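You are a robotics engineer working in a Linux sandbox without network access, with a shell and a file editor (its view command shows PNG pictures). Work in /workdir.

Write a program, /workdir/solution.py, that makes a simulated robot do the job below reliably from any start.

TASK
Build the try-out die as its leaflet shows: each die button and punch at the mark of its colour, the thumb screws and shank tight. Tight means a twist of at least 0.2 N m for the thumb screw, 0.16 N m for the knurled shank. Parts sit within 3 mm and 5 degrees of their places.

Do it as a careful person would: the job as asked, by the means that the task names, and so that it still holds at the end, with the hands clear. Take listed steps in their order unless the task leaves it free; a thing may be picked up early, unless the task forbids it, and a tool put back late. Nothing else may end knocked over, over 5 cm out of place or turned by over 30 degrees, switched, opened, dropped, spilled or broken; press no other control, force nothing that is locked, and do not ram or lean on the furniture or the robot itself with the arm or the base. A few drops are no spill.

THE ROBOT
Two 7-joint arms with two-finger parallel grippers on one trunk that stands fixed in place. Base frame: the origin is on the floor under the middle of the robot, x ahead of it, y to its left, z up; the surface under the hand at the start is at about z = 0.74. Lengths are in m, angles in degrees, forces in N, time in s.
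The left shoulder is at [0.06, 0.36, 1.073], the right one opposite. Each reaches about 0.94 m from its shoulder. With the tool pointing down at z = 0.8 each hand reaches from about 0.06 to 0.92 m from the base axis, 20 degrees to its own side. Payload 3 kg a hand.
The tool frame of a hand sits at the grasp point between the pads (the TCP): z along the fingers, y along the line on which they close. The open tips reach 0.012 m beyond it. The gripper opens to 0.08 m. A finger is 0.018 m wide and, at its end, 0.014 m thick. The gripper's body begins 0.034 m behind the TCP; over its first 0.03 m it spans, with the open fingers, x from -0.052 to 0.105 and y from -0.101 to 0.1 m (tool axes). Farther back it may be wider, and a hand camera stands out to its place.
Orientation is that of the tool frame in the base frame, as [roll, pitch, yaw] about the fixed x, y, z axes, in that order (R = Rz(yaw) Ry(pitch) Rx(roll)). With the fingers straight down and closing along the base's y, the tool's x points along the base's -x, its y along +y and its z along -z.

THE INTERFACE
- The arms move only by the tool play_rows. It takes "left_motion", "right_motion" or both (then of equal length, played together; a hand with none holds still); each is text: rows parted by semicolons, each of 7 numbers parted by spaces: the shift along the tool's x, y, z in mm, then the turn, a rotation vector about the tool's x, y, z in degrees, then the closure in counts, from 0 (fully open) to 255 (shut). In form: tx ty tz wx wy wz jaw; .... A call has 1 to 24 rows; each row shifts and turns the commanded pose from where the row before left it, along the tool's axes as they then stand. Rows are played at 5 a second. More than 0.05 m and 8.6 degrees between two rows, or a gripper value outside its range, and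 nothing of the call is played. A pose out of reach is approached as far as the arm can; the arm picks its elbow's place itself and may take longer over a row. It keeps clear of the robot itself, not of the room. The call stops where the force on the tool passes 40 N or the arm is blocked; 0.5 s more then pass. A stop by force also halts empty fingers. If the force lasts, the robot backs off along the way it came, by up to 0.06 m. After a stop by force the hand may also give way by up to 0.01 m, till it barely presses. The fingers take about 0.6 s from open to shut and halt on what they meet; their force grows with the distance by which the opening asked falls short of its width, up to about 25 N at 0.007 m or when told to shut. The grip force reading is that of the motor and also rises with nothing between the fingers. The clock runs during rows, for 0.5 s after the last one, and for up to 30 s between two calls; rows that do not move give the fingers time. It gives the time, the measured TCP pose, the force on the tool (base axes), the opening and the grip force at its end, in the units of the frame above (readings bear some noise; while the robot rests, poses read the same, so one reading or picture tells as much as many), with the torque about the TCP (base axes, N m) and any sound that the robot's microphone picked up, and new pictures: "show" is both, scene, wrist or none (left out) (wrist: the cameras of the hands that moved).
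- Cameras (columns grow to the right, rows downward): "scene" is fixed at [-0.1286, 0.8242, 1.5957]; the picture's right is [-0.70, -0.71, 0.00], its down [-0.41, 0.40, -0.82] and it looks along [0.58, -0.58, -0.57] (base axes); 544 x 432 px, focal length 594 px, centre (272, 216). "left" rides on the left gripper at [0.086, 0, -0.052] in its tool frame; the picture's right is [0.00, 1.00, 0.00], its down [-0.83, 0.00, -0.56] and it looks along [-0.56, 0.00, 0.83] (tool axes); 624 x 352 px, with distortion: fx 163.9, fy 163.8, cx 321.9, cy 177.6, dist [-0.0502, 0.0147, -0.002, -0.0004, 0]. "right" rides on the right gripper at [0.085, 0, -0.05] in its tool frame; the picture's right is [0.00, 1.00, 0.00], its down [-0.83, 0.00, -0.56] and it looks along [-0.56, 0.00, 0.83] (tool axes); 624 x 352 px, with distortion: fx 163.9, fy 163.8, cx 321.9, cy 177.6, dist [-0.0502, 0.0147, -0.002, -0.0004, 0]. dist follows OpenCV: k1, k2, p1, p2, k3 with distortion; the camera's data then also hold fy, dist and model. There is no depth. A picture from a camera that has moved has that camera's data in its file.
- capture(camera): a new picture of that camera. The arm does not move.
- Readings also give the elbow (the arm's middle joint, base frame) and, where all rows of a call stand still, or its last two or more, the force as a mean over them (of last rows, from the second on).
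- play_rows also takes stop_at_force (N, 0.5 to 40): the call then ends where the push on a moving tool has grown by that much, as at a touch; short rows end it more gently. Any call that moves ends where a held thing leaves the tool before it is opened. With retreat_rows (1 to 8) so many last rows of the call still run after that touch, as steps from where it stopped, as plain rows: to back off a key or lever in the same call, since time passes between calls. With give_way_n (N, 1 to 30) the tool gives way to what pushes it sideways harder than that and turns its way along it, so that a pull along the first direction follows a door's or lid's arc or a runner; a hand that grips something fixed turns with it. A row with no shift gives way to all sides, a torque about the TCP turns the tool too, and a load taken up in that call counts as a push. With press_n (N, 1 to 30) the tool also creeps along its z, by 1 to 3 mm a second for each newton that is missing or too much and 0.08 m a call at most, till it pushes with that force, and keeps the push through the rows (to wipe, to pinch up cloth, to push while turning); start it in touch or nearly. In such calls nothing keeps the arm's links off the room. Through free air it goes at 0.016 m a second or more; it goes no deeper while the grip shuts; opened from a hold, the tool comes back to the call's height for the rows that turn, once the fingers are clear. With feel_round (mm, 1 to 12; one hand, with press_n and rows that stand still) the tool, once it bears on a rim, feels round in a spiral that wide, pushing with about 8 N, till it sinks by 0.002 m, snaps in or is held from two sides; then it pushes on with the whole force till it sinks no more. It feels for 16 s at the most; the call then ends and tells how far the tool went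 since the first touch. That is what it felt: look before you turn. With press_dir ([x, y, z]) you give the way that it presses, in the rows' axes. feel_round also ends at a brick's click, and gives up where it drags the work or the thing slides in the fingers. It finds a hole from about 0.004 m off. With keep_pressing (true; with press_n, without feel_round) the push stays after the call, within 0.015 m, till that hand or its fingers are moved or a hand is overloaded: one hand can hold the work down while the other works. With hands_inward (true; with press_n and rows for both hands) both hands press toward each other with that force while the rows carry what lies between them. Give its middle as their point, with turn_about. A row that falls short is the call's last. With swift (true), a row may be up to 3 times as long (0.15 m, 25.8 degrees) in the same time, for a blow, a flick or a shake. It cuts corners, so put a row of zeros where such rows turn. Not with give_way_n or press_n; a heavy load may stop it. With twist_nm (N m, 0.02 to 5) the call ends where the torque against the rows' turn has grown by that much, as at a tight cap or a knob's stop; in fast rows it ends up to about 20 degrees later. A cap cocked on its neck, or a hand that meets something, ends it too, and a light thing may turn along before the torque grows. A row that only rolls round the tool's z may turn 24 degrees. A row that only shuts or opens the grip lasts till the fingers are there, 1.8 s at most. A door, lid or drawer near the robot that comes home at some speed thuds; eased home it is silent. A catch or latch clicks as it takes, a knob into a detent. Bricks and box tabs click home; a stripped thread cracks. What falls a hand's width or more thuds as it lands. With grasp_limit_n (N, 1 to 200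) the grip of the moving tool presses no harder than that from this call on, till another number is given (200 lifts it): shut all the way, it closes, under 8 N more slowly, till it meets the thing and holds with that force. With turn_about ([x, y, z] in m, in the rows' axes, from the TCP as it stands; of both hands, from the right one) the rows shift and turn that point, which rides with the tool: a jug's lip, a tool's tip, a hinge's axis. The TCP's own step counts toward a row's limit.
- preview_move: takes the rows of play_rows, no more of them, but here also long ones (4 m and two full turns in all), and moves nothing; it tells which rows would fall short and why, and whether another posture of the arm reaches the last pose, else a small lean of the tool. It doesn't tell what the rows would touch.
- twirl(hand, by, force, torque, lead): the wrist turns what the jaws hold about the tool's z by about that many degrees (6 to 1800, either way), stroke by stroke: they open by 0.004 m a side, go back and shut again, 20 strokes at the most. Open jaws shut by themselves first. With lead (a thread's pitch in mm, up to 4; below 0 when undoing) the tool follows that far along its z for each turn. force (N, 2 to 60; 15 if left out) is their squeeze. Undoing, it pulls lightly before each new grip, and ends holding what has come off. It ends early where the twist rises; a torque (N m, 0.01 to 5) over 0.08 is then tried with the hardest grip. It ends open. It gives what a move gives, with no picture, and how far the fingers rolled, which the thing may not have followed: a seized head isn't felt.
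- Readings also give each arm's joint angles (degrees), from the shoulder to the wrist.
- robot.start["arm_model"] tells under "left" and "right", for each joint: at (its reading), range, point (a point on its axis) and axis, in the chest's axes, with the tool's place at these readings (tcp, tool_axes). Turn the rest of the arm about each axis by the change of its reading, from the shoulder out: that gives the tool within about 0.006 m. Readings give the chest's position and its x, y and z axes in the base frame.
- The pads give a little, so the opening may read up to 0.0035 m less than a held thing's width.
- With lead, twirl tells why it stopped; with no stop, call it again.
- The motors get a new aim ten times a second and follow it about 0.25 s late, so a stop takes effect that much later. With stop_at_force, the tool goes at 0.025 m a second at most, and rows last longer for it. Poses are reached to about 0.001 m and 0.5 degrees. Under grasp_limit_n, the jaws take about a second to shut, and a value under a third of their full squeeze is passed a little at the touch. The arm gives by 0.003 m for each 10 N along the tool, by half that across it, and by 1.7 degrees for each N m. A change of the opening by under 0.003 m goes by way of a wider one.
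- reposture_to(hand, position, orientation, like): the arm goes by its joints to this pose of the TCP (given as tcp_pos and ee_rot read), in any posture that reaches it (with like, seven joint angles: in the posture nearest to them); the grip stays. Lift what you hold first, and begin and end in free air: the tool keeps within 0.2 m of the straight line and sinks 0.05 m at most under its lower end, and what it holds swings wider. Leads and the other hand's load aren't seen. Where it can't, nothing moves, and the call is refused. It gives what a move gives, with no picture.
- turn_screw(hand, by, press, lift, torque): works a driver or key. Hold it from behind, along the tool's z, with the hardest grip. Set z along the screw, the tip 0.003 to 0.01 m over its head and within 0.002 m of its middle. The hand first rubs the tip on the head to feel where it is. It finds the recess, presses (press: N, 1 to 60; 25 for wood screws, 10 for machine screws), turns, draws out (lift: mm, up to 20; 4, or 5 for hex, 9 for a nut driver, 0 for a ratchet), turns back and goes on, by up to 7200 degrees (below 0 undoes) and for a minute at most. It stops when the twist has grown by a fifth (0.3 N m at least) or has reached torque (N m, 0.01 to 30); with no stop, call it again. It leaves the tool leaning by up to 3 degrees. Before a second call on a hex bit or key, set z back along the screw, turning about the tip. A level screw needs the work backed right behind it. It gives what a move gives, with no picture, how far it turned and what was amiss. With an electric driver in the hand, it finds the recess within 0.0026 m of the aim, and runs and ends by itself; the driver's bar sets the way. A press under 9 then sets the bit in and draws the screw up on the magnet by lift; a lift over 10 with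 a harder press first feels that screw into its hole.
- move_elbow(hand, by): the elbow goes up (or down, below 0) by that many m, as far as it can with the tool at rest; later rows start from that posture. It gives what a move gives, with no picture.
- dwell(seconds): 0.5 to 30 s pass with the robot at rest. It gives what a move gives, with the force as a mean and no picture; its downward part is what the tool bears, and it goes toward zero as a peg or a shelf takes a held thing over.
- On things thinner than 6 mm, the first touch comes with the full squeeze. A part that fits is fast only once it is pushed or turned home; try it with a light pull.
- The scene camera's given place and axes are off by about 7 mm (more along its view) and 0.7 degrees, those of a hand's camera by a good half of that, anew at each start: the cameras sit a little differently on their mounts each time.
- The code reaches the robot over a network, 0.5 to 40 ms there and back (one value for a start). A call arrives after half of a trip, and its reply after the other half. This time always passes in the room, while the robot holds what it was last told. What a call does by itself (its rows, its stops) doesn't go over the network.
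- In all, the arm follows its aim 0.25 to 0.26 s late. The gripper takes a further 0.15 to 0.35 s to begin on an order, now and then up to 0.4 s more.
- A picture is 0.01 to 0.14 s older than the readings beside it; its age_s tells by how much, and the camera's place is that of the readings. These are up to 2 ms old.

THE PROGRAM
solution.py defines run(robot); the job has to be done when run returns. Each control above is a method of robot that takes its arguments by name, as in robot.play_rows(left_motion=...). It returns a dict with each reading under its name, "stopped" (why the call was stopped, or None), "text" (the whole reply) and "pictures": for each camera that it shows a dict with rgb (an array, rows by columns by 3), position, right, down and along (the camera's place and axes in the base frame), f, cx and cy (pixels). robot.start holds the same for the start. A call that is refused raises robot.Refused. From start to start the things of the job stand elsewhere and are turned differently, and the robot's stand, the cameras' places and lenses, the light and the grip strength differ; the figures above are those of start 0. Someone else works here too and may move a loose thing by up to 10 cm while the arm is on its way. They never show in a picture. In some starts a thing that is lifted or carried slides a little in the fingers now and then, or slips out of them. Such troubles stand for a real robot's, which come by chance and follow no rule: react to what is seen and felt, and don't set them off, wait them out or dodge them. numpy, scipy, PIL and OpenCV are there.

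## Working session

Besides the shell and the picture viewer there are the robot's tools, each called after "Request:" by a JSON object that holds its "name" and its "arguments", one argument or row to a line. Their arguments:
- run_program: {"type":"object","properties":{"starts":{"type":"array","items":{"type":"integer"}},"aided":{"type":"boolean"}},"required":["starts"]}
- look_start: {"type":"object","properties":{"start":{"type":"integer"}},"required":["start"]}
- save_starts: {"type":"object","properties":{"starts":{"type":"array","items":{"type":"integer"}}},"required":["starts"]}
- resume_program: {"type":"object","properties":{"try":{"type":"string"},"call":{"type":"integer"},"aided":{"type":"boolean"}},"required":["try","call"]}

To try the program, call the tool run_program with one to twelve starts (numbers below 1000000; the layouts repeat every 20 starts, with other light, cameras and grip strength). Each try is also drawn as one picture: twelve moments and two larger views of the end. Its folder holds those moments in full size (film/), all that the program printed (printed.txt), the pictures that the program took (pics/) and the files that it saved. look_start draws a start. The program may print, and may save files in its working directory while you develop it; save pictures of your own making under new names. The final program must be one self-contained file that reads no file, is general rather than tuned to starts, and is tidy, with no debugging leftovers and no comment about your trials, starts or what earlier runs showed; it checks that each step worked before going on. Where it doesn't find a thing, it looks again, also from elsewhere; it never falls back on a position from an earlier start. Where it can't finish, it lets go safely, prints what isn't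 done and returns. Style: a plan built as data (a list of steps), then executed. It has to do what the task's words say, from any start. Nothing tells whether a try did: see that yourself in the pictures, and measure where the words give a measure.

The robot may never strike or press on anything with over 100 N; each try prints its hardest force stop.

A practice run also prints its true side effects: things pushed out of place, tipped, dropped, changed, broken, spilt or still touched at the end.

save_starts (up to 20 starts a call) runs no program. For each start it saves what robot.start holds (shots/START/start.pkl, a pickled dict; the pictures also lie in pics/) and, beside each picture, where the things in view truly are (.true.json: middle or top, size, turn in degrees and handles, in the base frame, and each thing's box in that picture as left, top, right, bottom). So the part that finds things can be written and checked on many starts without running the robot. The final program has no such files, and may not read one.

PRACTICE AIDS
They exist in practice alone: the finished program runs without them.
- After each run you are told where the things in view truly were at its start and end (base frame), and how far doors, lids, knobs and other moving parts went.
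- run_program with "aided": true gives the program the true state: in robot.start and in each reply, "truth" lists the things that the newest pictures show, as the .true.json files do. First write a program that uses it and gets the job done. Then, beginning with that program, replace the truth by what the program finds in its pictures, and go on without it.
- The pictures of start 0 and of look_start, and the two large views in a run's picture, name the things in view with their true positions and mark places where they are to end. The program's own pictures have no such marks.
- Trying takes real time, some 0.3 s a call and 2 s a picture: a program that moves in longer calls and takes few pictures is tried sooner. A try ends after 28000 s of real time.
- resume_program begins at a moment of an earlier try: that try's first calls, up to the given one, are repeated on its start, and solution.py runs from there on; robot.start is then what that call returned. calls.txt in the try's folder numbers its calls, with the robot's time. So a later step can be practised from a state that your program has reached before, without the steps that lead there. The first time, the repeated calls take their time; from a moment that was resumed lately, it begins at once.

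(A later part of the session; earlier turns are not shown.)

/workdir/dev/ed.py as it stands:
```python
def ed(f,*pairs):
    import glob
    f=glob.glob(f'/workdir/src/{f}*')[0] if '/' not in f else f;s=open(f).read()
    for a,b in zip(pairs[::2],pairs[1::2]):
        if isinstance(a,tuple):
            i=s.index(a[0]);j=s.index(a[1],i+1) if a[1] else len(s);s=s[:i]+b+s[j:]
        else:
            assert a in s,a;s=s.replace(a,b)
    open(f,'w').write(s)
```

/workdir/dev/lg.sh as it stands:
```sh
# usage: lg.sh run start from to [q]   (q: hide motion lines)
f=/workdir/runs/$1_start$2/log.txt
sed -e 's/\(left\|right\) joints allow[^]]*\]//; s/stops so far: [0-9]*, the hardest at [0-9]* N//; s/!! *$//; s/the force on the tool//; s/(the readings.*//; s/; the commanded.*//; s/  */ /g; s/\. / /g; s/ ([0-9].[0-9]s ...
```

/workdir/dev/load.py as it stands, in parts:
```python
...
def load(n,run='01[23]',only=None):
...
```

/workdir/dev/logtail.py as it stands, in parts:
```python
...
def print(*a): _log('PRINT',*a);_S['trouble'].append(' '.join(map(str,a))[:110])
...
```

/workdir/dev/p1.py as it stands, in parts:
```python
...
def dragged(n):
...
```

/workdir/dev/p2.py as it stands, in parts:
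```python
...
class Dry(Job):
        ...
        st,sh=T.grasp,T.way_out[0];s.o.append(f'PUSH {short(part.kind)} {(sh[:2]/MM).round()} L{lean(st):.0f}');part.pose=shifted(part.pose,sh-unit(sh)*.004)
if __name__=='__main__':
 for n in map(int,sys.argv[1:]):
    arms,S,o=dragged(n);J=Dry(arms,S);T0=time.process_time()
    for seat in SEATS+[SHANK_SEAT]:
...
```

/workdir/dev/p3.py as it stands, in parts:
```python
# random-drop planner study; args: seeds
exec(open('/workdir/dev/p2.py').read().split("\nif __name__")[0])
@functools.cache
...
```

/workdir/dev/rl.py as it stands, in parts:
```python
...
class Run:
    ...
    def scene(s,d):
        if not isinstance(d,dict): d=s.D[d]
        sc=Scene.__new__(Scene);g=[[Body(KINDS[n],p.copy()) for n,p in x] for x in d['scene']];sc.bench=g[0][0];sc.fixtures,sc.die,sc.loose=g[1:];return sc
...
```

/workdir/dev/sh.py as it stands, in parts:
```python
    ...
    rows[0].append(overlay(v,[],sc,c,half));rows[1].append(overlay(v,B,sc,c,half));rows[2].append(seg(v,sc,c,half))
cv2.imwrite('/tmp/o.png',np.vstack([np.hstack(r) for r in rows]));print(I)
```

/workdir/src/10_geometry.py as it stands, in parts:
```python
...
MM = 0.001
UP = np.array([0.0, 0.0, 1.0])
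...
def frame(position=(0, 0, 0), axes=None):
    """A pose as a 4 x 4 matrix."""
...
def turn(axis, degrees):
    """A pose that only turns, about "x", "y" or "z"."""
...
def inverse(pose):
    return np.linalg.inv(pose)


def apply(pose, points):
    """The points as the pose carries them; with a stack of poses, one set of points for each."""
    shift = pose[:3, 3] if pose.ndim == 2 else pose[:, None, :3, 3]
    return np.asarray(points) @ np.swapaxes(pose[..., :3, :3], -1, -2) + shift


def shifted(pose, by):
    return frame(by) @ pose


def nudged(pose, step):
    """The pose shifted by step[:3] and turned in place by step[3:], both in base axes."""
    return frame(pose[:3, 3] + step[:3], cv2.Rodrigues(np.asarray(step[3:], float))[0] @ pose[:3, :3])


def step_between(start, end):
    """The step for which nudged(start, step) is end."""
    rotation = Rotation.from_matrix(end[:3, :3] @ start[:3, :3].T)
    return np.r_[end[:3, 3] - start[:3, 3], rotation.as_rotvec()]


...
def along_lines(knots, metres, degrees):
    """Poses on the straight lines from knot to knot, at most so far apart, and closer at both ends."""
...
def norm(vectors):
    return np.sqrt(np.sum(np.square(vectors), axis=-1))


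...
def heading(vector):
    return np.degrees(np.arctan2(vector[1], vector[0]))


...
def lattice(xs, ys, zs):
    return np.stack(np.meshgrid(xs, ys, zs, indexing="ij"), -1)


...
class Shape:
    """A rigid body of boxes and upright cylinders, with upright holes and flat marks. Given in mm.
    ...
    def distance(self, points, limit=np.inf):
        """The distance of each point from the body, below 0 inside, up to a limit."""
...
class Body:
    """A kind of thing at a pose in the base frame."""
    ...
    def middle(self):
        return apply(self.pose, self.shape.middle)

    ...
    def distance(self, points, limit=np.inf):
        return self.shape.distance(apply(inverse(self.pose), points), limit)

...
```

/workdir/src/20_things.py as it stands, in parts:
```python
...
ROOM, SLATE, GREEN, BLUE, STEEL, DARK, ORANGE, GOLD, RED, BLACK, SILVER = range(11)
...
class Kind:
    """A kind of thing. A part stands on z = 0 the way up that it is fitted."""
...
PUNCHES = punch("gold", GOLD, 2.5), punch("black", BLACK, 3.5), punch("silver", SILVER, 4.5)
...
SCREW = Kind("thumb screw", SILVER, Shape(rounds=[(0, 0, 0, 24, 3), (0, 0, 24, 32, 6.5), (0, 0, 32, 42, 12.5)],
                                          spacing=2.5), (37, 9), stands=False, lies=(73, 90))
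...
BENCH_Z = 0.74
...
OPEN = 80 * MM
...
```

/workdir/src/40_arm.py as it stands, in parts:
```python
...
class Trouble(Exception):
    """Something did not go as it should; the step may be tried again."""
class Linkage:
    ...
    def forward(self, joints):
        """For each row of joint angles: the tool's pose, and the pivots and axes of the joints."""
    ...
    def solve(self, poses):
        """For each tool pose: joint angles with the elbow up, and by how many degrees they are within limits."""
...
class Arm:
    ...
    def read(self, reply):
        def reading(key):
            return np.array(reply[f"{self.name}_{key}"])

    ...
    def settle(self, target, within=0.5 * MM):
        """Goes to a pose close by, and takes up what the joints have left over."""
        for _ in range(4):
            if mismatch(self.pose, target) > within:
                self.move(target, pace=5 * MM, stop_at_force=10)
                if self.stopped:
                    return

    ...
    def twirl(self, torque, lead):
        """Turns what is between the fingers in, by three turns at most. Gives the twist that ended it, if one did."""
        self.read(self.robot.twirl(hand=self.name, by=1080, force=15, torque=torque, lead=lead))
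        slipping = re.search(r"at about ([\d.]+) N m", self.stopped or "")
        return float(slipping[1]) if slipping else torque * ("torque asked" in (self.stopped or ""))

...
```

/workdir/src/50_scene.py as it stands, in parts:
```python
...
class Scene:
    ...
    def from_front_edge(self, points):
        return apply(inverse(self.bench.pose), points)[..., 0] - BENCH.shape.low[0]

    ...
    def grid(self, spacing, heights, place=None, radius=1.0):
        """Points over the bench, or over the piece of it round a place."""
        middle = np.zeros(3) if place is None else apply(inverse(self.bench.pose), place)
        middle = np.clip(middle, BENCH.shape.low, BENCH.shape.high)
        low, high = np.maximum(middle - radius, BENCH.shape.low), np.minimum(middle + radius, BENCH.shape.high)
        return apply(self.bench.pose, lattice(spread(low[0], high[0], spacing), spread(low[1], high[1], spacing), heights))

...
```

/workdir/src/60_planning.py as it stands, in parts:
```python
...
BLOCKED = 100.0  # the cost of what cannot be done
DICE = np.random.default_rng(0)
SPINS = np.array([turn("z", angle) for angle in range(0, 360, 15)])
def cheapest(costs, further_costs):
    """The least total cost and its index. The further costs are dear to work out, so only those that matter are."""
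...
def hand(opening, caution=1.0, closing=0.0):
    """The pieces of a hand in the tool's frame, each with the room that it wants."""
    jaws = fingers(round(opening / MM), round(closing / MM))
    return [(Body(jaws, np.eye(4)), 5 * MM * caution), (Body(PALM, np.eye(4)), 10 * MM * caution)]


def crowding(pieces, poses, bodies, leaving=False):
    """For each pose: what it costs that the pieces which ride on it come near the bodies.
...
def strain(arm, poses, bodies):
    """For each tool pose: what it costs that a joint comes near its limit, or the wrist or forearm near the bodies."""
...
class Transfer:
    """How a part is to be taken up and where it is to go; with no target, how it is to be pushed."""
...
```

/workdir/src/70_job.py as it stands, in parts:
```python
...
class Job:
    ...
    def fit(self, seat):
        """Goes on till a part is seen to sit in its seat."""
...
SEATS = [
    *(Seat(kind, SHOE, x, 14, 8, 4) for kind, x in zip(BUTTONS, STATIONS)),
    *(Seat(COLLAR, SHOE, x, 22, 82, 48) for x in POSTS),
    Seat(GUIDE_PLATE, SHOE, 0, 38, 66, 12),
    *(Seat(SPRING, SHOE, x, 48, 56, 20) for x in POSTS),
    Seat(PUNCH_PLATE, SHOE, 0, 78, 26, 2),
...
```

```bash
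cd /workdir && grep -h "twirl" runs/021_start68/log.txt runs/021_start71/log.txt | sed 's/by=.*lead=//' | cut -c1-130; grep -h "too hard" runs/0*/log.txt | sed 's/by=.*lead=//' | cut -c1-200; cat > solution.py <<'E'
def run(robot):
    for f in (30,30):
        r=robot.twirl(hand="right",by=1080,force=f,torque=0.3,lead=1.0)
        print([l for l in r["text"].split("\n") if not l.startswith(("left","chest"))])
E
```

```text
1548.8  . twirl r 1 1.0 [ 593.6 -154.8  867.6] F [-0.6, -0.2, 0.0] w 38.2 !! fingers rolled: 1070.0 strokes: 7
1611.8  . twirl r 1 1.0 [ 593.7 -154.5  865. ] F [-0.7, 0.7, 0.1] w 38.2 !! fingers rolled: 900.0 strokes: 6
1649.9  . twirl r 1 1.0 [ 594.  -155.5  864.3] F [0.0, -0.5, 0.1] w 37.9 !! fingers rolled: 282.0 strokes: 4 stopped: the twist at
1747.7  . twirl r 1 1.0 [593.8 -59.4 869.3] F [-0.2, 0.2, -0.3] w 38.2 !! fingers rolled: 1080.0 strokes: 7
1811.5  . twirl r 1 1.0 [594.  -59.2 867.9] F [0.6, 0.0, 0.4] w 38.2 !! fingers rolled: 900.0 strokes: 6
1861.5  . twirl r 1 1.0 [594.6 -58.5 866.8] F [-0.1, 0.5, -0.8] w 37.8 !! fingers rolled: 415.0 strokes: 5 stopped: the twist at t
2030.7  . twirl r 1 1.25 [ 593.6 -106.9  882.8] F [-0.1, 0.0, -1.0] w 38.7 !! fingers rolled: 1080.0 strokes: 7
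2068.1  . twirl r 1 1.25 [ 593.4 -107.1  883.8] F [-0.6, 0.4, -0.7] w 39.2 !! fingers rolled: 184.0 strokes: 4 stopped: the twist 
2007.2  . twirl r 1 1.0 [ 597.8 -152.4  868.3] F [-0.4, -0.7, -0.3] w 38.2 !! fingers rolled: 1070.0 strokes: 7
2072.9  . twirl r 1 1.0 [ 597.8 -152.9  866.6] F [0.2, 0.5, 0.3] w 38.4 !! fingers rolled: 900.0 strokes: 6
2110.6  . twirl r 1 1.0 [ 597.9 -152.8  866.5] F [0.6, 0.2, 1.1] w 38.9 !! fingers rolled: 236.0 strokes: 4 stopped: the twist at 
2212.1  . twirl r 1 1.0 [602.2 -57.  868.9] F [-0.1, -0.4, 0.0] w 38.2 !! fingers rolled: 1080.0 strokes: 7
2277.5  . twirl r 1 1.0 [602.3 -56.9 867.7] F [-0.1, -0.2, -0.1] w 38.2 !! fingers rolled: 900.0 strokes: 6
2317.4  . twirl r 1 1.0 [602.9 -57.3 867.2] F [-0.1, 0.3, -0.5] w 38.9 !! fingers rolled: 276.0 strokes: 4 stopped: the twist at t
2504.8  . twirl r 1 1.25 [ 599.3 -105.8  884.1] F [0.4, 0.0, 0.5] w 38.7 !! fingers rolled: 1080.0 strokes: 7
2568.0  . twirl r 1 1.25 [ 600.6 -103.3  886.4] F [0.8, 0.0, 0.7] w 38.4 !! fingers rolled: 420.0 strokes: 6
2637.4  . twirl r 1 1.25 [ 599.9 -104.4  888.6] F [0.5, -0.6, -1.0] w 38.4 !! fingers rolled: 700.0 strokes: 7
2676.6  . twirl r 1 1.25 [ 599.8 -103.9  889. ] F [-0.6, -0.1, 0.6] w 38.3 !! fingers rolled: 237.0 strokes: 4 stopped: the twist 
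1760.1  . twirl r 1 1.0 [ 652.2 -261.6  865.5] F [0.9, 0.5, 0.4] w 38.5 !! fingers rolled: 261.0 strokes: 4 stopped: it turns too hard, or the strokes slip, at about 0.28 N m
1547.1  . twirl r 1 1.0 [605.5 -95.8 864.9] F [-0.1, 0.6, 0.5] w 38.1 !! fingers rolled: 595.0 strokes: 8 stopped: it turns too hard, or the strokes slip, at about 0.28 N m
1788.2  . twirl r 1 1.0 [647.   -9.1 867. ] F [0.2, -0.5, -0.2] w 38.2 !! fingers rolled: 210.0 strokes: 4 stopped: it turns too hard, or the strokes slip, at about 0.27 N m
```

Request:
{"name": "resume_program", "arguments": {
  "try": "021_start85",
  "call": 837
}}

```text
start 85: the program ran to its end; ended at 2224 s after 2 calls; force stops 0; side effects: none; picture: runs/022_start85/film.png
truly, at the start (base frame, m): die shoe middle [0.601, -0.16, 0.792], turned -84.0 degrees; gold die button middle [0.522, 0.206, 0.75], turned -163.0 degrees; gold punch middle [0.73, 0.278, 0.783], turned -90.0 degrees; black die button middle [0.533, 0.362, 0.75], turned 79.0 degrees; black punch middle [0.786, 0.209, 0.769], turned 18.0 degrees; silver die button middle [0.558, 0.297, 0.762], turned 28.0 degrees; silver punch middle [0.715, 0.365, 0.77], turned -47.0 degrees; brass collar middle [0.621, 0.419, 0.748], turned -22.0 degrees; die spring middle [0.667, 0.048, 0.755], turned 91.0 degrees; brass collar middle [0.619, 0.046, 0.748], turned -106.0 degrees; die spring middle [0.678, 0.248, 0.767], turned -73.0 degrees; guide plate middle [0.728, -0.435, 0.767], turned -87.0 degrees; punch plate middle [0.584, -0.442, 0.768], turned -87.0 degrees; top plate middle [0.656, -0.439, 0.775], turned -87.0 degrees; thumb screw middle [0.611, 0.1, 0.761], turned -40.0 degrees; thumb screw middle [0.651, 0.107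, 0.754], turned 39.0 degrees
truly, at the end (base frame, m): die shoe middle [0.603, -0.119, 0.792], turned -89.0 degrees; gold die button middle [0.602, -0.094, 0.764], turned 94.0 degrees; gold punch middle [0.602, -0.095, 0.809], turned 167.0 degrees; black die button middle [0.602, -0.119, 0.764], turned 18.0 degrees; black punch middle [0.602, -0.119, 0.809], turned -123.0 degrees; silver die button middle [0.603, -0.144, 0.764], turned 78.0 degrees; silver punch middle [0.603, -0.144, 0.809], turned -79.0 degrees; brass collar middle [0.604, -0.195, 0.77], turned -58.0 degrees; die spring middle [0.602, -0.044, 0.803], turned 134.0 degrees; brass collar middle [0.601, -0.043, 0.77], turned -140.0 degrees; die spring middle [0.604, -0.195, 0.803], turned -142.0 degrees; guide plate middle [0.602, -0.12, 0.783], turned -89.0 degrees; punch plate middle [0.603, -0.119, 0.824], turned -89.0 degrees; top plate middle [0.602, -0.12, 0.843], turned -89.0 degrees; thumb screw middle [0.603, -0.167, 0.843], turned 46.0 degrees; thumb screw middle [0.602, -0.071, 0.849], turned -78.0 degrees
['t: 2210.4', 'right_tcp_pos: [0.6032, -0.1676, 0.8673]', 'right_ee_rot: [179.5, 0.2, -103.6]', 'right_wrist_force: [0.4, 0.4, 0.1]', 'right_mean force: [0.0, 0.08, 0.16]', 'right_wrist_torque: [0.02, -0.02, -0.01]', 'right_grip_width: 0.0379', 'right_grasp_force: 0.1', 'right_joint angles: [18.5, 22.0, 0.9, 121.6, 0.3, 36.7, -57.3]', 'right_elbow: [0.245, -0.2984, 1.3352]', 'fingers rolled: 210.0', 'strokes: 4', 'stopped: the twist at the wrist rose to the torque asked for']
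['t: 2223.6', 'right_tcp_pos: [0.6031, -0.1674, 0.8672]', 'right_ee_rot: [179.6, 0.0, -125.4]', 'right_wrist_force: [0.0, 0.1, 0.3]', 'right_mean force: [-0.14, 0.16, 0.25]', 'right_wrist_torque: [0.0, 0.02, 0.02]', 'right_grip_width: 0.0379', 'right_grasp_force: 0.0', 'right_joint angles: [21.8, 22.0, -2.4, 121.6, 2.0, 36.6, -36.5]', 'right_elbow: [0.2407, -0.2909, 1.3341]', 'fingers rolled: 22.0', 'strokes: 2', 'stopped: the twist at the wrist rose to the torque asked for']
```

```bash
cd /workdir && export OMP_NUM_THREADS=1; sed -n 1,20p src/10_geometry.py; sed -n 81,110p src/10_geometry.py; PYTHONPATH=dev python - <<'E'
from ed import ed
ed('10','''def shifted(pose, by):
    return frame(by) @ pose
''','''def shifted(pose, by):
    """The pose, or stack of poses, moved by one shift or each by its own."""
    pose = np.array(pose)
    pose[..., :3, 3] += by
    return pose
''')
ed('40','force=15, torque','force=30, torque',
'''        if self.load and self.is_shut:
            raise Trouble(f"the {self.load.kind.name} slipped out of the fingers")
''','''        if self.load and (self.is_shut or self.width < before - 4 * MM):
            raise Trouble(f"the {self.load.kind.name} slipped")
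''','''        self.pose = frame(reading("tcp_pos")''','''        before = self.width
        self.pose = frame(reading("tcp_pos")''','''        self.opening = OPEN
''','''        self.opening = self.width = OPEN
''')
ed('60',('def strain(','def lean_cost'),'''def strain(arm, poses, bodies, leaving=False):
    """For each tool pose: what it costs that a joint comes near its limit, or the wrist or forearm near the bodies."""
    joints, slack = arm.linkage.solve(poses)
    _, pivots, axes = arm.linkage.forward(joints)
    elbow, wrist, across = pivots[:, 3], pivots[:, 5], 0.06 * axes[:, 5]
    balls = np.stack([wrist + share * (elbow - wrist) + side * across for share in (0, 0.3, 0.6) for side in (-1, 1)], 1)
    gaps = np.min([body.distance(balls, 0.1).min(1) for body in bodies], 0) - 0.06
    least_slack, least_gap = (np.clip(slack[0] - 5, -40, 4), min(gaps[0] - MM, 0)) if leaving else (4, 0)
    return (3 * np.clip(1 - slack / 25, 0, 1) ** 2 + 3 * (1 - gaps / 0.04) ** 2
            + BLOCKED * ((slack < least_slack) | (gaps < least_gap)))


def trouble_at(arm, pieces, poses, bodies, leaving=False):
    costs = crowding(pieces, poses, bodies, leaving)
    if np.any(costs < BLOCKED):
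        costs[costs < BLOCKED] += strain(arm, poses[costs < BLOCKED], bodies, leaving)
    return costs


def trouble_along(arm, pieces, poses, shifts, bodies):
    """For each pose: the worst trouble at any of these shifts from it."""
    costs = np.zeros(len(poses))
    for shift in shifts:
        free = costs < BLOCKED
        costs[free] = np.maximum(costs[free], trouble_at(arm, pieces, shifted(poses, shift)[free], bodies))
    return costs


def snag_cost(arms, poses):
    """For each tool pose: what it costs to be like those at which a hand has got stuck."""
    snags = [snag @ spin for arm in arms for snag in arm.snags for spin in SPINS[::12]]
    return sum(45 * np.maximum(1 - norm(((poses - snag) * (0.5, 0.5, 0.5, 20)).reshape(-1, 16)), 0) for snag in snags)


''',('def route(','def viewpoint'),'''def way_cost(arm, places, scene):
    """What a metre of way costs at these places. A part is best carried low, and away from the front edge."""
    drop = (places[:, 2] - BENCH_Z) * (25 + 1500 * np.maximum(0.18 - scene.from_front_edge(places), 0))
    return 5 + drop * bool(arm.load)


def low_way(arm, direct, pieces, scene):
    """Knots for the cheapest way through a lattice of poses beside and above those of a direct way."""
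    cells = lattice(range(len(direct)), range(-5, 6), range(9)).reshape(-1, 3).astype(int)
    aside = turn("z", heading((direct[-1] - direct[0])[:, 3]))[:3, 1]
    poses = shifted(direct[cells[:, 0]], np.outer(cells[:, 1] * 0.025, aside))
    poses[:, 2, 3] = direct[:, 2, 3].min() + cells[:, 2] * 0.02
    places, bodies = poses[:, :3, 3], scene.bodies()
    bodies += [Body(BERTH, frame((*part.middle[:2], BENCH_Z)), movable=True) for part in scene.loose if part.kind in PUNCHES]
    costs = way_cost(arm, places, scene) + 40 * trouble_at(arm, pieces, poses, bodies)
    a, b = KDTree(cells).query_pairs(1, p=np.inf, output_type="ndarray").T
    links = sparse.csr_matrix(((costs[a] + costs[b]) * (norm(places[a] - places[b]) + 3 * MM), (a, b)), (len(cells),) * 2)
    first, last = (np.argmin(norm((poses - end).reshape(-1, 16))) for end in direct[[0, -1]])
    onward, way = sparse.csgraph.dijkstra(links, False, last, return_predecessors=True)[1], [first]
    while way[-1] != last:
        way.append(onward[way[-1]])
    return poses[way[1:-1]]


def route(arm, target, scene):
    """Knots for a clear way to a pose, with the wrist turning the way round that it can go."""
    start, bodies, ends = arm.pose, scene.bodies(), np.array([arm.pose, target])[:, :3, 3]
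    shares = np.linspace(0, 1, 7 + 2 * int(norm(ends[1] - ends[0]) / 0.08))[:, None]
    direct = np.array([nudged(start, step_between(start, target) * share) for share in shares])
    by_joints = arm.linkage.forward(arm.joints + shares * (arm.linkage.solve([target])[0] - arm.joints))[0]
    if np.degrees(norm(step_between(direct[len(shares) // 2], by_joints[len(shares) // 2])[3:])) > 25:
        direct[1:-1, :3, :3] = by_joints[1:-1, :3, :3]
    pieces = hand(max(arm.width, arm.opening), 3) + ([(arm.load, 15 * MM)] if arm.load else [])
    depths, to_level = np.maximum(scene.from_front_edge(ends), 0), ends[:, 2].max() - ends[:, 2]
    usual = [np.outer(rises, UP) + np.outer(np.clip(depths, *lane) - depths, scene.bench.pose[:3, 0])
             for lane in ((0, 1), (0, 0.17), (0, 0.08), (0.12, 1))
             for rises in [(0, 0)] + [to_level + rise for rise in (0, 0.02, 0.045, 0.07, 0.1, 0.15)]]
    swerves = DICE.uniform((-0.25, -0.12, 0), (0.04, 0.12, 0.2), (150, 2, 3)) @ scene.bench.pose[:3, :3].T
    ways = [(extra, shifted(direct, first + shares * (last - first)))
            for extra, shifts in ((0, np.unique(usual, axis=0)), (12, swerves)) for first, last in shifts]
    if arm.load and arm.load.kind.is_round and norm(ends[1] - ends[0]) > 0.05:
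        ways.append((-5, low_way(arm, direct, pieces, scene)))
    options, best = [], (BLOCKED, None)
    for extra, knots in ways:
        places = np.vstack([ends[0], knots[:, :3, 3], ends[1]])
        cost = extra + norm(np.diff(places, axis=0)) @ way_cost(arm, (places[1:] + places[:-1]) / 2, scene)
        options.append((cost, [*knots, target]))
    for cost, knots in sorted(options, key=lambda option: option[0]):
        if cost < best[0]:
            troubles = trouble_at(arm, pieces, np.array([start, *along_lines([start, *knots], 0.012, 6)]), bodies, True)
            troubles = np.maximum(troubles[2:-1] - min(troubles[0], troubles[-1], 3), 0)
            best = min(best, (cost + troubles.max(initial=0) + troubles.sum() / 2, knots), key=lambda option: option[0])
    if best[1] is None:
        raise Trouble(f"the {arm.name} hand finds no clear way")
    return best[1]


''',('    for snag in (snag @ spin for arm in arms for snag in arm.snags for spin','    least = np.array'),'''    costs += snag_cost(arms, grasps)
''','''        costs += 2 * abs(way @ lengthwise[:3, 1]) + DICE.uniform(0, 1)
''','''        costs += 2 * abs(way @ lengthwise[:3, 1]) + snag_cost(arms, starts) + DICE.uniform(0, 1)
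''',('                cost, index = cheapest(costs + outcomes[choice], lambda','    return best\n\n\ndef plan_drag'),'''                cost, index = cheapest(costs + outcomes[choice], lambda some: push_trouble(arm, starts[some], shift, bodies))
                if cost < best.cost:
                    best = Transfer(cost, arm, starts[index], way_in=[-0.05 * starts[index, :3, 2]], way_out=[shift])
''','def plan_push(','''def push_trouble(arm, starts, shift, bodies):
    """For each tool pose: the worst trouble as the shut fingers come to it along their length and then go on by a shift."""
    ways_in = [-back * starts[:, :3, 2] for back in (0.012, 0.025, 0.037, 0.05)]
    return trouble_along(arm, hand(0), starts, [*np.linspace(0 * shift, shift, 2 + int(norm(shift) / 0.02)), *ways_in], bodies)


def plan_push(''')
ed('10','from scipy import ndimage\n','from scipy import ndimage, sparse\nfrom scipy.spatial import KDTree\n')
ed('70','top + UP * (1 if part.kind is SCREW else -3) * MM','top - UP * 2 * MM',
'''        arm.settle(start, 1.2 * MM)
        if not arm.stopped:''','''        arm.snags.append(start)
        arm.settle(start, 1.2 * MM)
        if not arm.stopped:''','''        for _ in range(4):
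            target = place.target''','''        for _ in range(3):
            target = place.target''','target.slide, fall) or not target.slide:','target.slide, fall) or not target.slide or place is self.origin:')
E
cat > /tmp/a.py <<'E'
exec(open('/workdir/dev/p2.py').read().split("\nif __name__=='__main__':\n for n in")[0])
_r=route;ims=[]
def route(arm,tg,sc):
    t=time.process_time();k=_r(arm,tg,sc);t=time.process_time()-t
    im=np.full((230,560,3),255,np.uint8);I=inverse(sc.bench.pose);f=lambda p:(int(400-p[1]*700),int(70-p[0]*700))
    for b in sc.bodies():
        for p in apply(I,b.hull): cv2.circle(im,f(p),0,(255,0,0) if b in sc.loose else (0,100,0),-1)
    P=[apply(I,(x@arm.load.pose)[:3,3]) for x in [arm.pose,*k]]
    for i,(a,b) in enumerate(zip(P,P[1:])):
        cv2.line(im,f(a),f(b),(0,0,255))
        if i%2==0: cv2.putText(im,'%.0f'%(a[2]/MM),f(a),0,.35,(0,0,0))
    cv2.putText(im,'%s %.1fs'%(arm.load.kind.name,t),(5,15),0,.5,(0,0,0));im[-1]=0;ims.append(im);return k
for n in 3,18,15:
    arms,S,o=dragged(n);J=Dry(arms,S)
    for s in SEATS[:4 if n==3 else 2]: J.fit(s)
    print(J.o)
cv2.imwrite('/tmp/o.png',grid(ims,2))
E
python /tmp/a.py; cat /tmp/train_g.txt
```

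```text
import base64
import collections
import contextlib
import dataclasses
import functools
import itertools
import re
import zlib

import cv2
import numpy as np
from scipy import ndimage
from scipy.spatial.transform import Rotation

MM = 0.001
UP = np.array([0.0, 0.0, 1.0])


# ------------------------------------------------------------------ geometry

def norm(vectors):
    return np.sqrt(np.sum(np.square(vectors), axis=-1))


def unit(vectors):
    return vectors / np.maximum(norm(vectors), 1e-12)[..., None]


def heading(vector):
    return np.degrees(np.arctan2(vector[1], vector[0]))


def angle_between(a, b):
    return np.degrees(np.arccos(np.clip(unit(a) @ unit(b), -1, 1)))


def wrapped(degrees, period=360):
    return (degrees + period / 2) % period - period / 2


def spread(low, high, spacing):
    """The middles of the equal pieces, each about `spacing` long, into which a span is cut."""
    count = max(1, round((high - low) / spacing))
    return low + (np.arange(count) + 0.5) / count * (high - low)


def lattice(xs, ys, zs):
    return np.stack(np.meshgrid(xs, ys, zs, indexing="ij"), -1)


6591 213Traceback (most recent call last):
  File "/tmp/a.py", line 15, in <module>
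    for s in SEATS[:4 if n==3 else 2]: J.fit(s)
                                       ~~~~~^^^
  File "/workdir/src/70_job.py", line 322, in fit
    self.advance(part, views, seat, detours)
    ~~~~~~~~~~~~^^^^^^^^^^^^^^^^^^^^^^^^^^^^
  File "/workdir/src/70_job.py", line 280, in advance
    return self.put(transfer.arm, seat if seat and transfer.target is goals[0][1] else transfer.target)
           ~~~~~~~~^^^^^^^^^^^^^^^^^^^^^^^^^^^^^^^^^^^^^^^^^^^^^^^^^^^^^^^^^^^^^^^^^^^^^^^^^^^^^^^^^^^^
  File "<string>", line 14, in put
  File "/tmp/a.py", line 4, in route
    t=time.process_time();k=_r(arm,tg,sc);t=time.process_time()-t
                            ~~^^^^^^^^^^^
  File "/workdir/src/60_planning.py", line 123, in route
    ways.append((-5, low_way(arm, direct, pieces, scene)))
                     ~~~~~~~^^^^^^^^^^^^^^^^^^^^^^^^^^^^
  File "/workdir/src/60_planning.py", line 95, in low_way
    bodies += [Body(BERTH, frame((*part.middle[:2], BENCH_Z)), movable=True) for part in scene.loose if part.kind in PUNCHES]
                    ^^^^^
NameError: name 'BERTH' is not defined. Did you mean: 'BENCH'?
```

View /tmp/o.png

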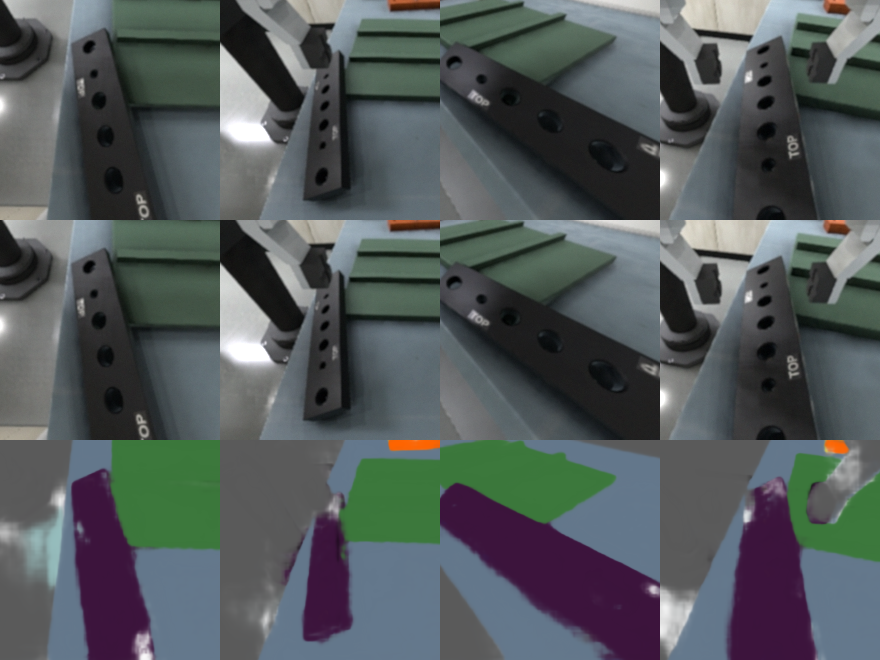

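```bash
cd /workdir && export OMP_NUM_THREADS=1; ps aux | grep train.py | head -2 | cut -c1-120; PYTHONPATH=dev python - <<'E'
from ed import ed
ed('20','LEAFLET_STAND = ','BERTH = Kind("room to be left round a punch", ROOM, Shape(rounds=[(0, 0, 0, 66, 25)], spacing=10))\nLEAFLET_STAND = ')
E
python /tmp/a.py
```

```text
agent    25327  0.0  0.0   4324  2652 ?        S    01:24   0:00 grep train.py
['bc r7 w24 L0/0 f42']
[]
[]
```

View /tmp/o.png

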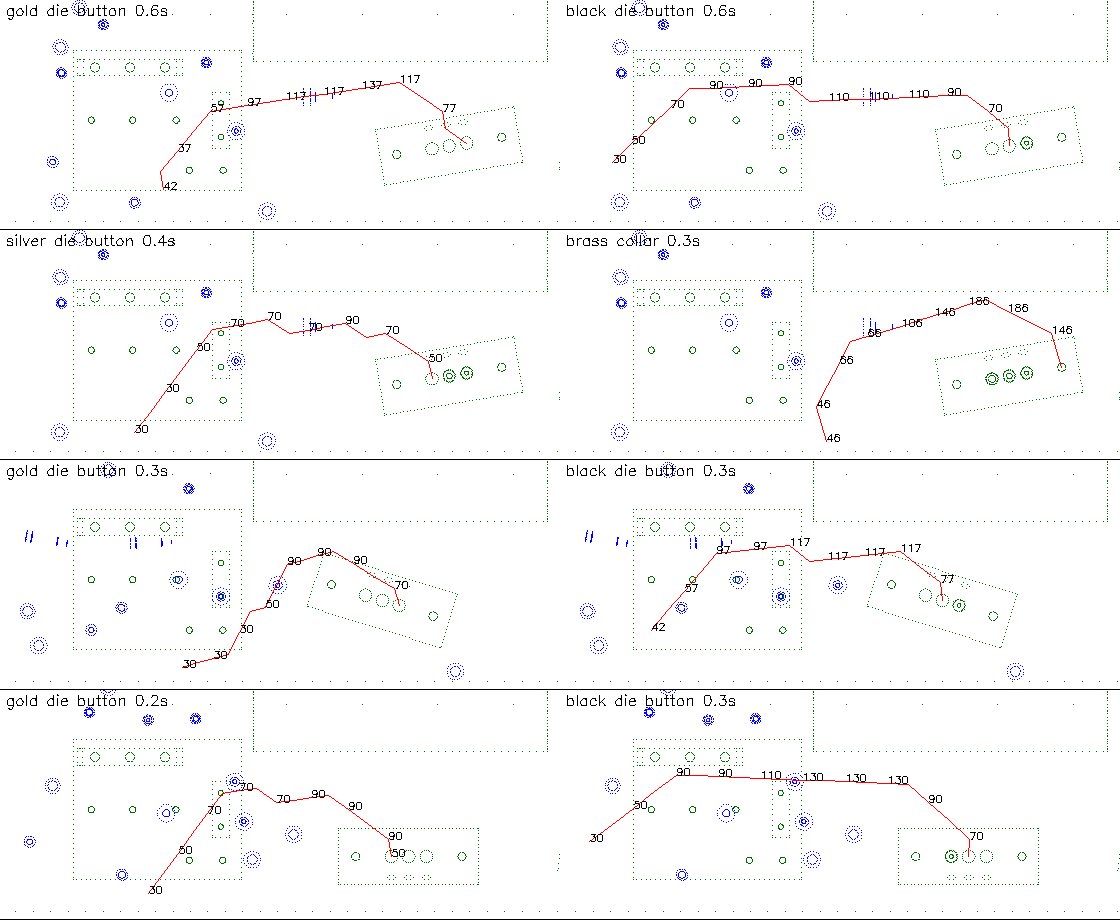

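```bash
cd /workdir && export OMP_NUM_THREADS=1; (MORE=r19 setsid nohup python dev/train.py g 24 1 1800 0.0007 data/f.net > /tmp/train_g.txt 2>&1 &); PYTHONPATH=dev python - <<'E'
from ed import ed
ed('60','''    drop = (places[:, 2] - BENCH_Z) * (25 + 1500 * np.maximum(0.18 - scene.from_front_edge(places), 0))
    return 5 + drop * bool(arm.load)
''','''    return 5 + 30 * bool(arm.load) * (places[:, 2] - BENCH_Z) / np.clip(scene.from_front_edge(places) + 0.02, 0.02, 0.17)
''')
E
python /tmp/a.py
```

```text
['bc r7 w24 L0/0 f42']
[]
[]
```

View /tmp/o.png

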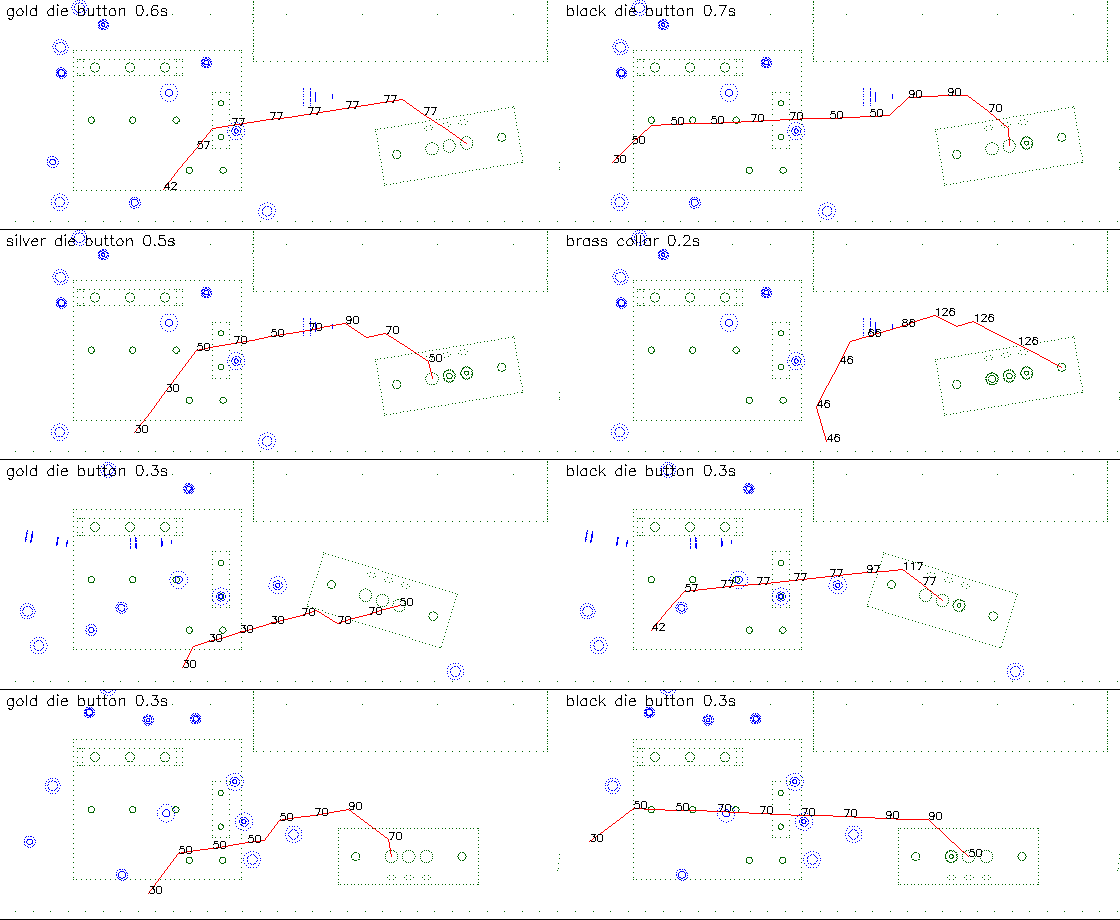

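```bash
cd /workdir && PYTHONPATH=dev python - <<'E'
from ed import ed
ed('60','options, best = [], (BLOCKED, None)','options, best = [], (np.inf, None)','''            best = min(best, (cost + troubles.max(initial=0) + troubles.sum() / 2, knots), key=lambda option: option[0])
''','''            if (worst := troubles.max(initial=0)) < BLOCKED / 2:
                best = min(best, (cost + worst + troubles.sum() / 2, knots), key=lambda option: option[0])
''')
E
cat > dev/ops.sh <<'E'
# ops.sh RUN: one line of the handling steps for each start
for d in /workdir/runs/$1_*; do echo "${d##*start}: $(awk '/ take | push /{s=$2=="push"?"P:":"";for(i=3;i<=NF;i++)s=s substr($i,1,1);printf "%s ",s} /overview/{printf "O "} /feel_/{printf "~"} /lower False/{printf "L!%d ",$1} /went_down False/{printf "W!%d ",$1} /PRINT/&&!/built/{printf "T!%d ",$1} /leant/{printf "LEANT%d ",$1} /is built/{printf "OK %d",$1}' $d/log.txt)"; done
E
sh dev/ops.sh 021; sh dev/lg.sh 021 77 770 810 q | cut -c1-190
```

```text
68: O gdb bdb O sdb bc bc gp ds ds pp gp bp sp ~sp tp ts ts ks tthac3 OK 2085
70: O gdb bdb sdb bc bc gp ds ds pp gp bp sp tp ts T!1568 O ts ts ts ks tthac2 OK 2546
71: O gdb bdb sdb bc bc gp ds ds pp P:gp gp bp sp tp ts ts ~~~L!1840 ~~ks tthac3 OK 2705
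73: O gdb bdb T!362 bdb bdb sdb sdb sdb bc bc gp sp ds ds pp gp bp sp tp ts ts ~~~L!2067 ~~~ks tthac3 OK 2781
74: O gdb bdb sdb bc bc gp ds ds P:pp pp gp bp sp tp ts ts ks tthac2 OK 1823
76: O gdb bdb sdb bc bc gp ds ds pp gp gp bp O sp tp ts ts ks tthac3 OK 2499
77: O T!127 gdb bdb sdb bp bc bc T!806 bc gp ds ds pp gp bp sp tp ts ts ~W!1897 ts ~ks tthac3 OK 2615
78: O gdb T!172 gdb bdb sdb bc bc gp ds ds pp P:gp P:gp P:gp P:gp P:gp P:gp ks P:gp T!1541 P:gp P:gp P:gp P:gp P:gp P:gp P:gp P:gp T!1838 P:gp P:gp P:gp P:gp P:gp P:gp P:gp P:gp T!2111 
83: O gdb bdb T!278 O T!419 O T!543 O O T!820 
85: O gdb bdb sdb bc bc gp ds ds pp gp bp sp tp T!1497 ~~~L!1568 ~~~L!1639 ~~~L!1708 ~~~L!1776 L!1790 tp ts ts T!2388 T!2388 T!2388 
 771.9 plan_transfer brass collar [801 297.7 740.2] y26.1 t0.0 err [ 1 -0.3 0.2] trueT 0 left cost 2.8 lean 0 hold [-0 0 15.] y180.0 t180.0 out [ 0 0 30.]
 771.9 take brass collar
 806.4  play_ l 9 stop_=8 [801.8 298.1 763.6] F [-0.6, -0.7, 0.5] w 38.5 !! stopped in row 9 (left hand): changed by as much as was asked
 806.4 PRINT fit the brass collar: something is in the way of the fingers at the brass collar
 806.4 recover
```

```bash
cd /workdir && sh dev/lg.sh 021 71 1765 1900 | grep -v " view \|play_ . [0-9]* \[\|stop_=10 [^!]*$" | sed 's/!!.*since the first touch/T/; s/!! stopped.*//; s/stopped in.*//' | cut -c1-150; echo;  sh dev/lg.sh 021 73 1990 2140 | grep -v " view \|play_ . [0-9]* \[\|stop_=10" | sed 's/!!.*since the first touch/T/; s/stopped in.*//' | cut -c1-150; grep "went_down.*top plate" runs/021_*/log.txt | cut -c10-150
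```

```text
1775.8  move_ l 1 by=0.026720594142287446 [630.3 47.8 835.1] F [-0.2, -0.2, 0.1] w 38.6
1780.3  play_ l 11 stop_=8 [631.9 47.7 794.1] F [-0.5, -0.5, 0.5] w 38.6
1786.2 lock_on thumb screw 0.32
1786.2 check_load thumb screw [631 46.5 796.4] y30.1 t0.1 err [-0 0.4 0.4] trueT 0 hold [ 0.8 0 39.7] y180.0 t180.0
1786.2 put thumb screw
1797.7 check_load thumb screw [599.2 -58 860.6] y148.6 t0.1 err [ 0.2 -0 3.6] trueT 0 hold [ 0.8 0 39.7] y180.0 t180.0
1797.7 confirm_die die shoe [ 597.7 -104.9 740 ] y-91.7 t0.0 err [-0.3 0.1 -0.5] trueT 0
1814.4  play_ l 5 press=8 feel_=4 [597 -56.4 871.6] F [0.2, -0.4, 0.0] w 23.6 T: [-0.0017, 0.0004, 0.0002] 
1833.2  play_ l 5 press=8 feel_=8 [598.5 -55.9 870.6] F [1.6, 0.7, 7.9] w 23.6 T: [0.0006, 0.0004, -0.0007]
1838.6  play_ l 5 press=8 feel_=8 [599.8 -56.3 870.8] F [-1.2, 0.0, 1.3] w 23.6 T: [0.0011, -0.0003, 0.0001] 
1840.1 lower False
1842.9  play_ l 10 give_=2 [606.2 -63 900.6] F [0.0, 3.4, 2.3] w 23.2
1845.1 lock_on thumb screw 0.43
1845.1 check_load thumb screw [598.9 -59 854.4] y148.2 t0.3 err [-0 -1 4.4] trueT 2 hold [ 0.8 -0 46.5] y-180.0 t180.0
1845.1 confirm_die die shoe [ 597.5 -105.3 740 ] y-91.6 t0.0 err [-2.5 -1.3 -0.5] trueT 0
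1872.8  play_ l 5 press=8 feel_=4 [602.6 -56.2 877 ] F [-7.2, -7.7, 6.1] w 23.2 T: [0.0013, 0.0005, -0.0015]
1891.2  play_ l 5 press=8 feel_=8 [598.9 -56.1 876.3] F [4.7, -8.3, 7.1] w 23.2 T: [-0.0037, 0.0001, -0.0005]
1892.6 lower True
1892.6 let_go
1896.2 holds True thumb screw [599.4 -58.1 828 ] y148.4 t0.0 err [ 0.4 -0.1 -22 ] trueT 2 off [0 0 0.]

1997.7 plan_transfer thumb screw [631.6 197.6 754.2] y13.5 t0.0 err [ 0.6 -0.4 0.2] trueT 0 left cost 0.2 lean 0 hold [-0 0 40.] y180.0 t180.0 out [ 0
1997.7 take thumb screw
2011.5  play_ l 11 stop_=8 [630.7 197.5 793.9] F [0.2, 0.0, -0.7] w 39.4
2018.2 lock_on thumb screw 0.38
2018.2 check_load thumb screw [631.2 198.6 795.2] y13.6 t0.3 err [0.1 0.6 0.2] trueT 0 hold [ 0.5 0 39.7] y180.0 t180.0
2018.2 put thumb screw
2028.3 check_load thumb screw [647 37.1 861.5] y162.4 t0.2 err [ 0 -0 3.5] trueT 0 hold [ 0.5 0 39.7] y180.0 t180.0
2028.3 confirm_die die shoe [631.9 -8.6 740 ] y72.0 t0.0 err [-0.1 -0.6 -0.5] trueT 0
2045.9  play_ l 5 press=8 feel_=4 [645.9 38 871 ] F [-0.6, 0.2, 0.5] w 23.6 T: [0.0006, 0.0003, -0.0001] 
2055.8  play_ l 5 press=8 feel_=8 [644.9 38 870.8] F [1.0, -2.0, 1.3] w 23.6 T: [-0.0012, 0.0001, -0.0001] 
2065.9  play_ l 5 press=8 feel_=8 [645.4 38.1 870.4] F [0.4, -1.2, -0.3] w 23.6 T: [-0.0001, 0.0003, -0.0003] 
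2067.4 lower False
2070.2  play_ l 10 give_=2 [646.2 39.7 899.4] F [-1.1, 0.3, -0.7] w 23.6
2072.4 check_load thumb screw [645.7 37.1 861.2] y162.2 t0.4 err [-0.4 0.2 2.2] trueT 1 hold [ 0.5 0 39.7] y180.0 t180.0
2072.4 confirm_die die shoe [631.6 -8.6 740 ] y72.0 t0.0 err [-0.4 -0.6 -0.5] trueT 0
2089.2  play_ l 5 press=8 feel_=4 [646.4 37.5 870.4] F [0.1, 0.3, 0.7] w 23.6 T: [0.0009, -0.0005, 0.0] 
2096.7  play_ l 5 press=8 feel_=8 [644.9 37.9 870.2] F [0.9, 0.5, 0.4] w 23.6 T: [-0.0017, 0.0004, -0.0001] 
2104.9  play_ l 5 press=8 feel_=8 [646.4 37.7 869.7] F [0.4, -0.8, -0.6] w 23.6 T: [0.0009, 0.0, 0.0] 
2106.4 lower True
2106.4 let_go
2110.5 holds True thumb screw [646 37.5 828 ] y162.2 t0.0 err [ 0 0.5 -31 ] trueT 1 off [0 0 0.]
2122.4 find_die die shoe [632.2 -8.9 740 ] y72.0 t0.0 err [ 0.2 -0.9 -0.5] trueT 0
2122.4 went_down True thumb screw [646.8 37.1 828 ] y162.2 t0.0 err [-0.2 0.1 -0 ] trueT 0
2122.4 STEP tighten the thumb screw cpu 298
start68/log.txt:1327.0  went_down True top plate [ 592.7 -107.2  830. ] y89.8 t0.0 err [-0.3 -0.2  0. ] trueT 0 (0.4s)
start70/log.txt:1535.0  went_down True top plate [ 600.2 -178.8  830. ] y84.5 t0.0 err [0.2 0.2 0. ] trueT 0 (0.4s)
start71/log.txt:1660.9  went_down True top plate [ 598.7 -105.3  830. ] y88.3 t0.0 err [-0.3  0.7 -0. ] trueT 0 (0.4s)
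start73/log.txt:1896.3  went_down True top plate [632.1  -8.1 830. ] y72.2 t0.0 (0.4s)
start74/log.txt:1090.2  went_down True top plate [590.5 -95.4 830. ] y91.8 t0.0 err [-0.5 -0.4 -0. ] trueT 0 (0.5s)
start76/log.txt:1652.1  went_down True top plate [625.7 -50.6 830. ] y63.9 t0.0 err [-0.3  0.4  0. ] trueT 0 (0.4s)
start77/log.txt:1713.1  went_down True top plate [ 587.8 -118.6  830. ] y93.0 t0.0 err [-0.2 -0.6  0. ] trueT 0 (0.3s)
start85/log.txt:1874.4  went_down True top plate [ 603.3 -118.8  830. ] y91.1 t0.0 err [0.3 0.2 0. ] trueT 0 (0.3s)
```

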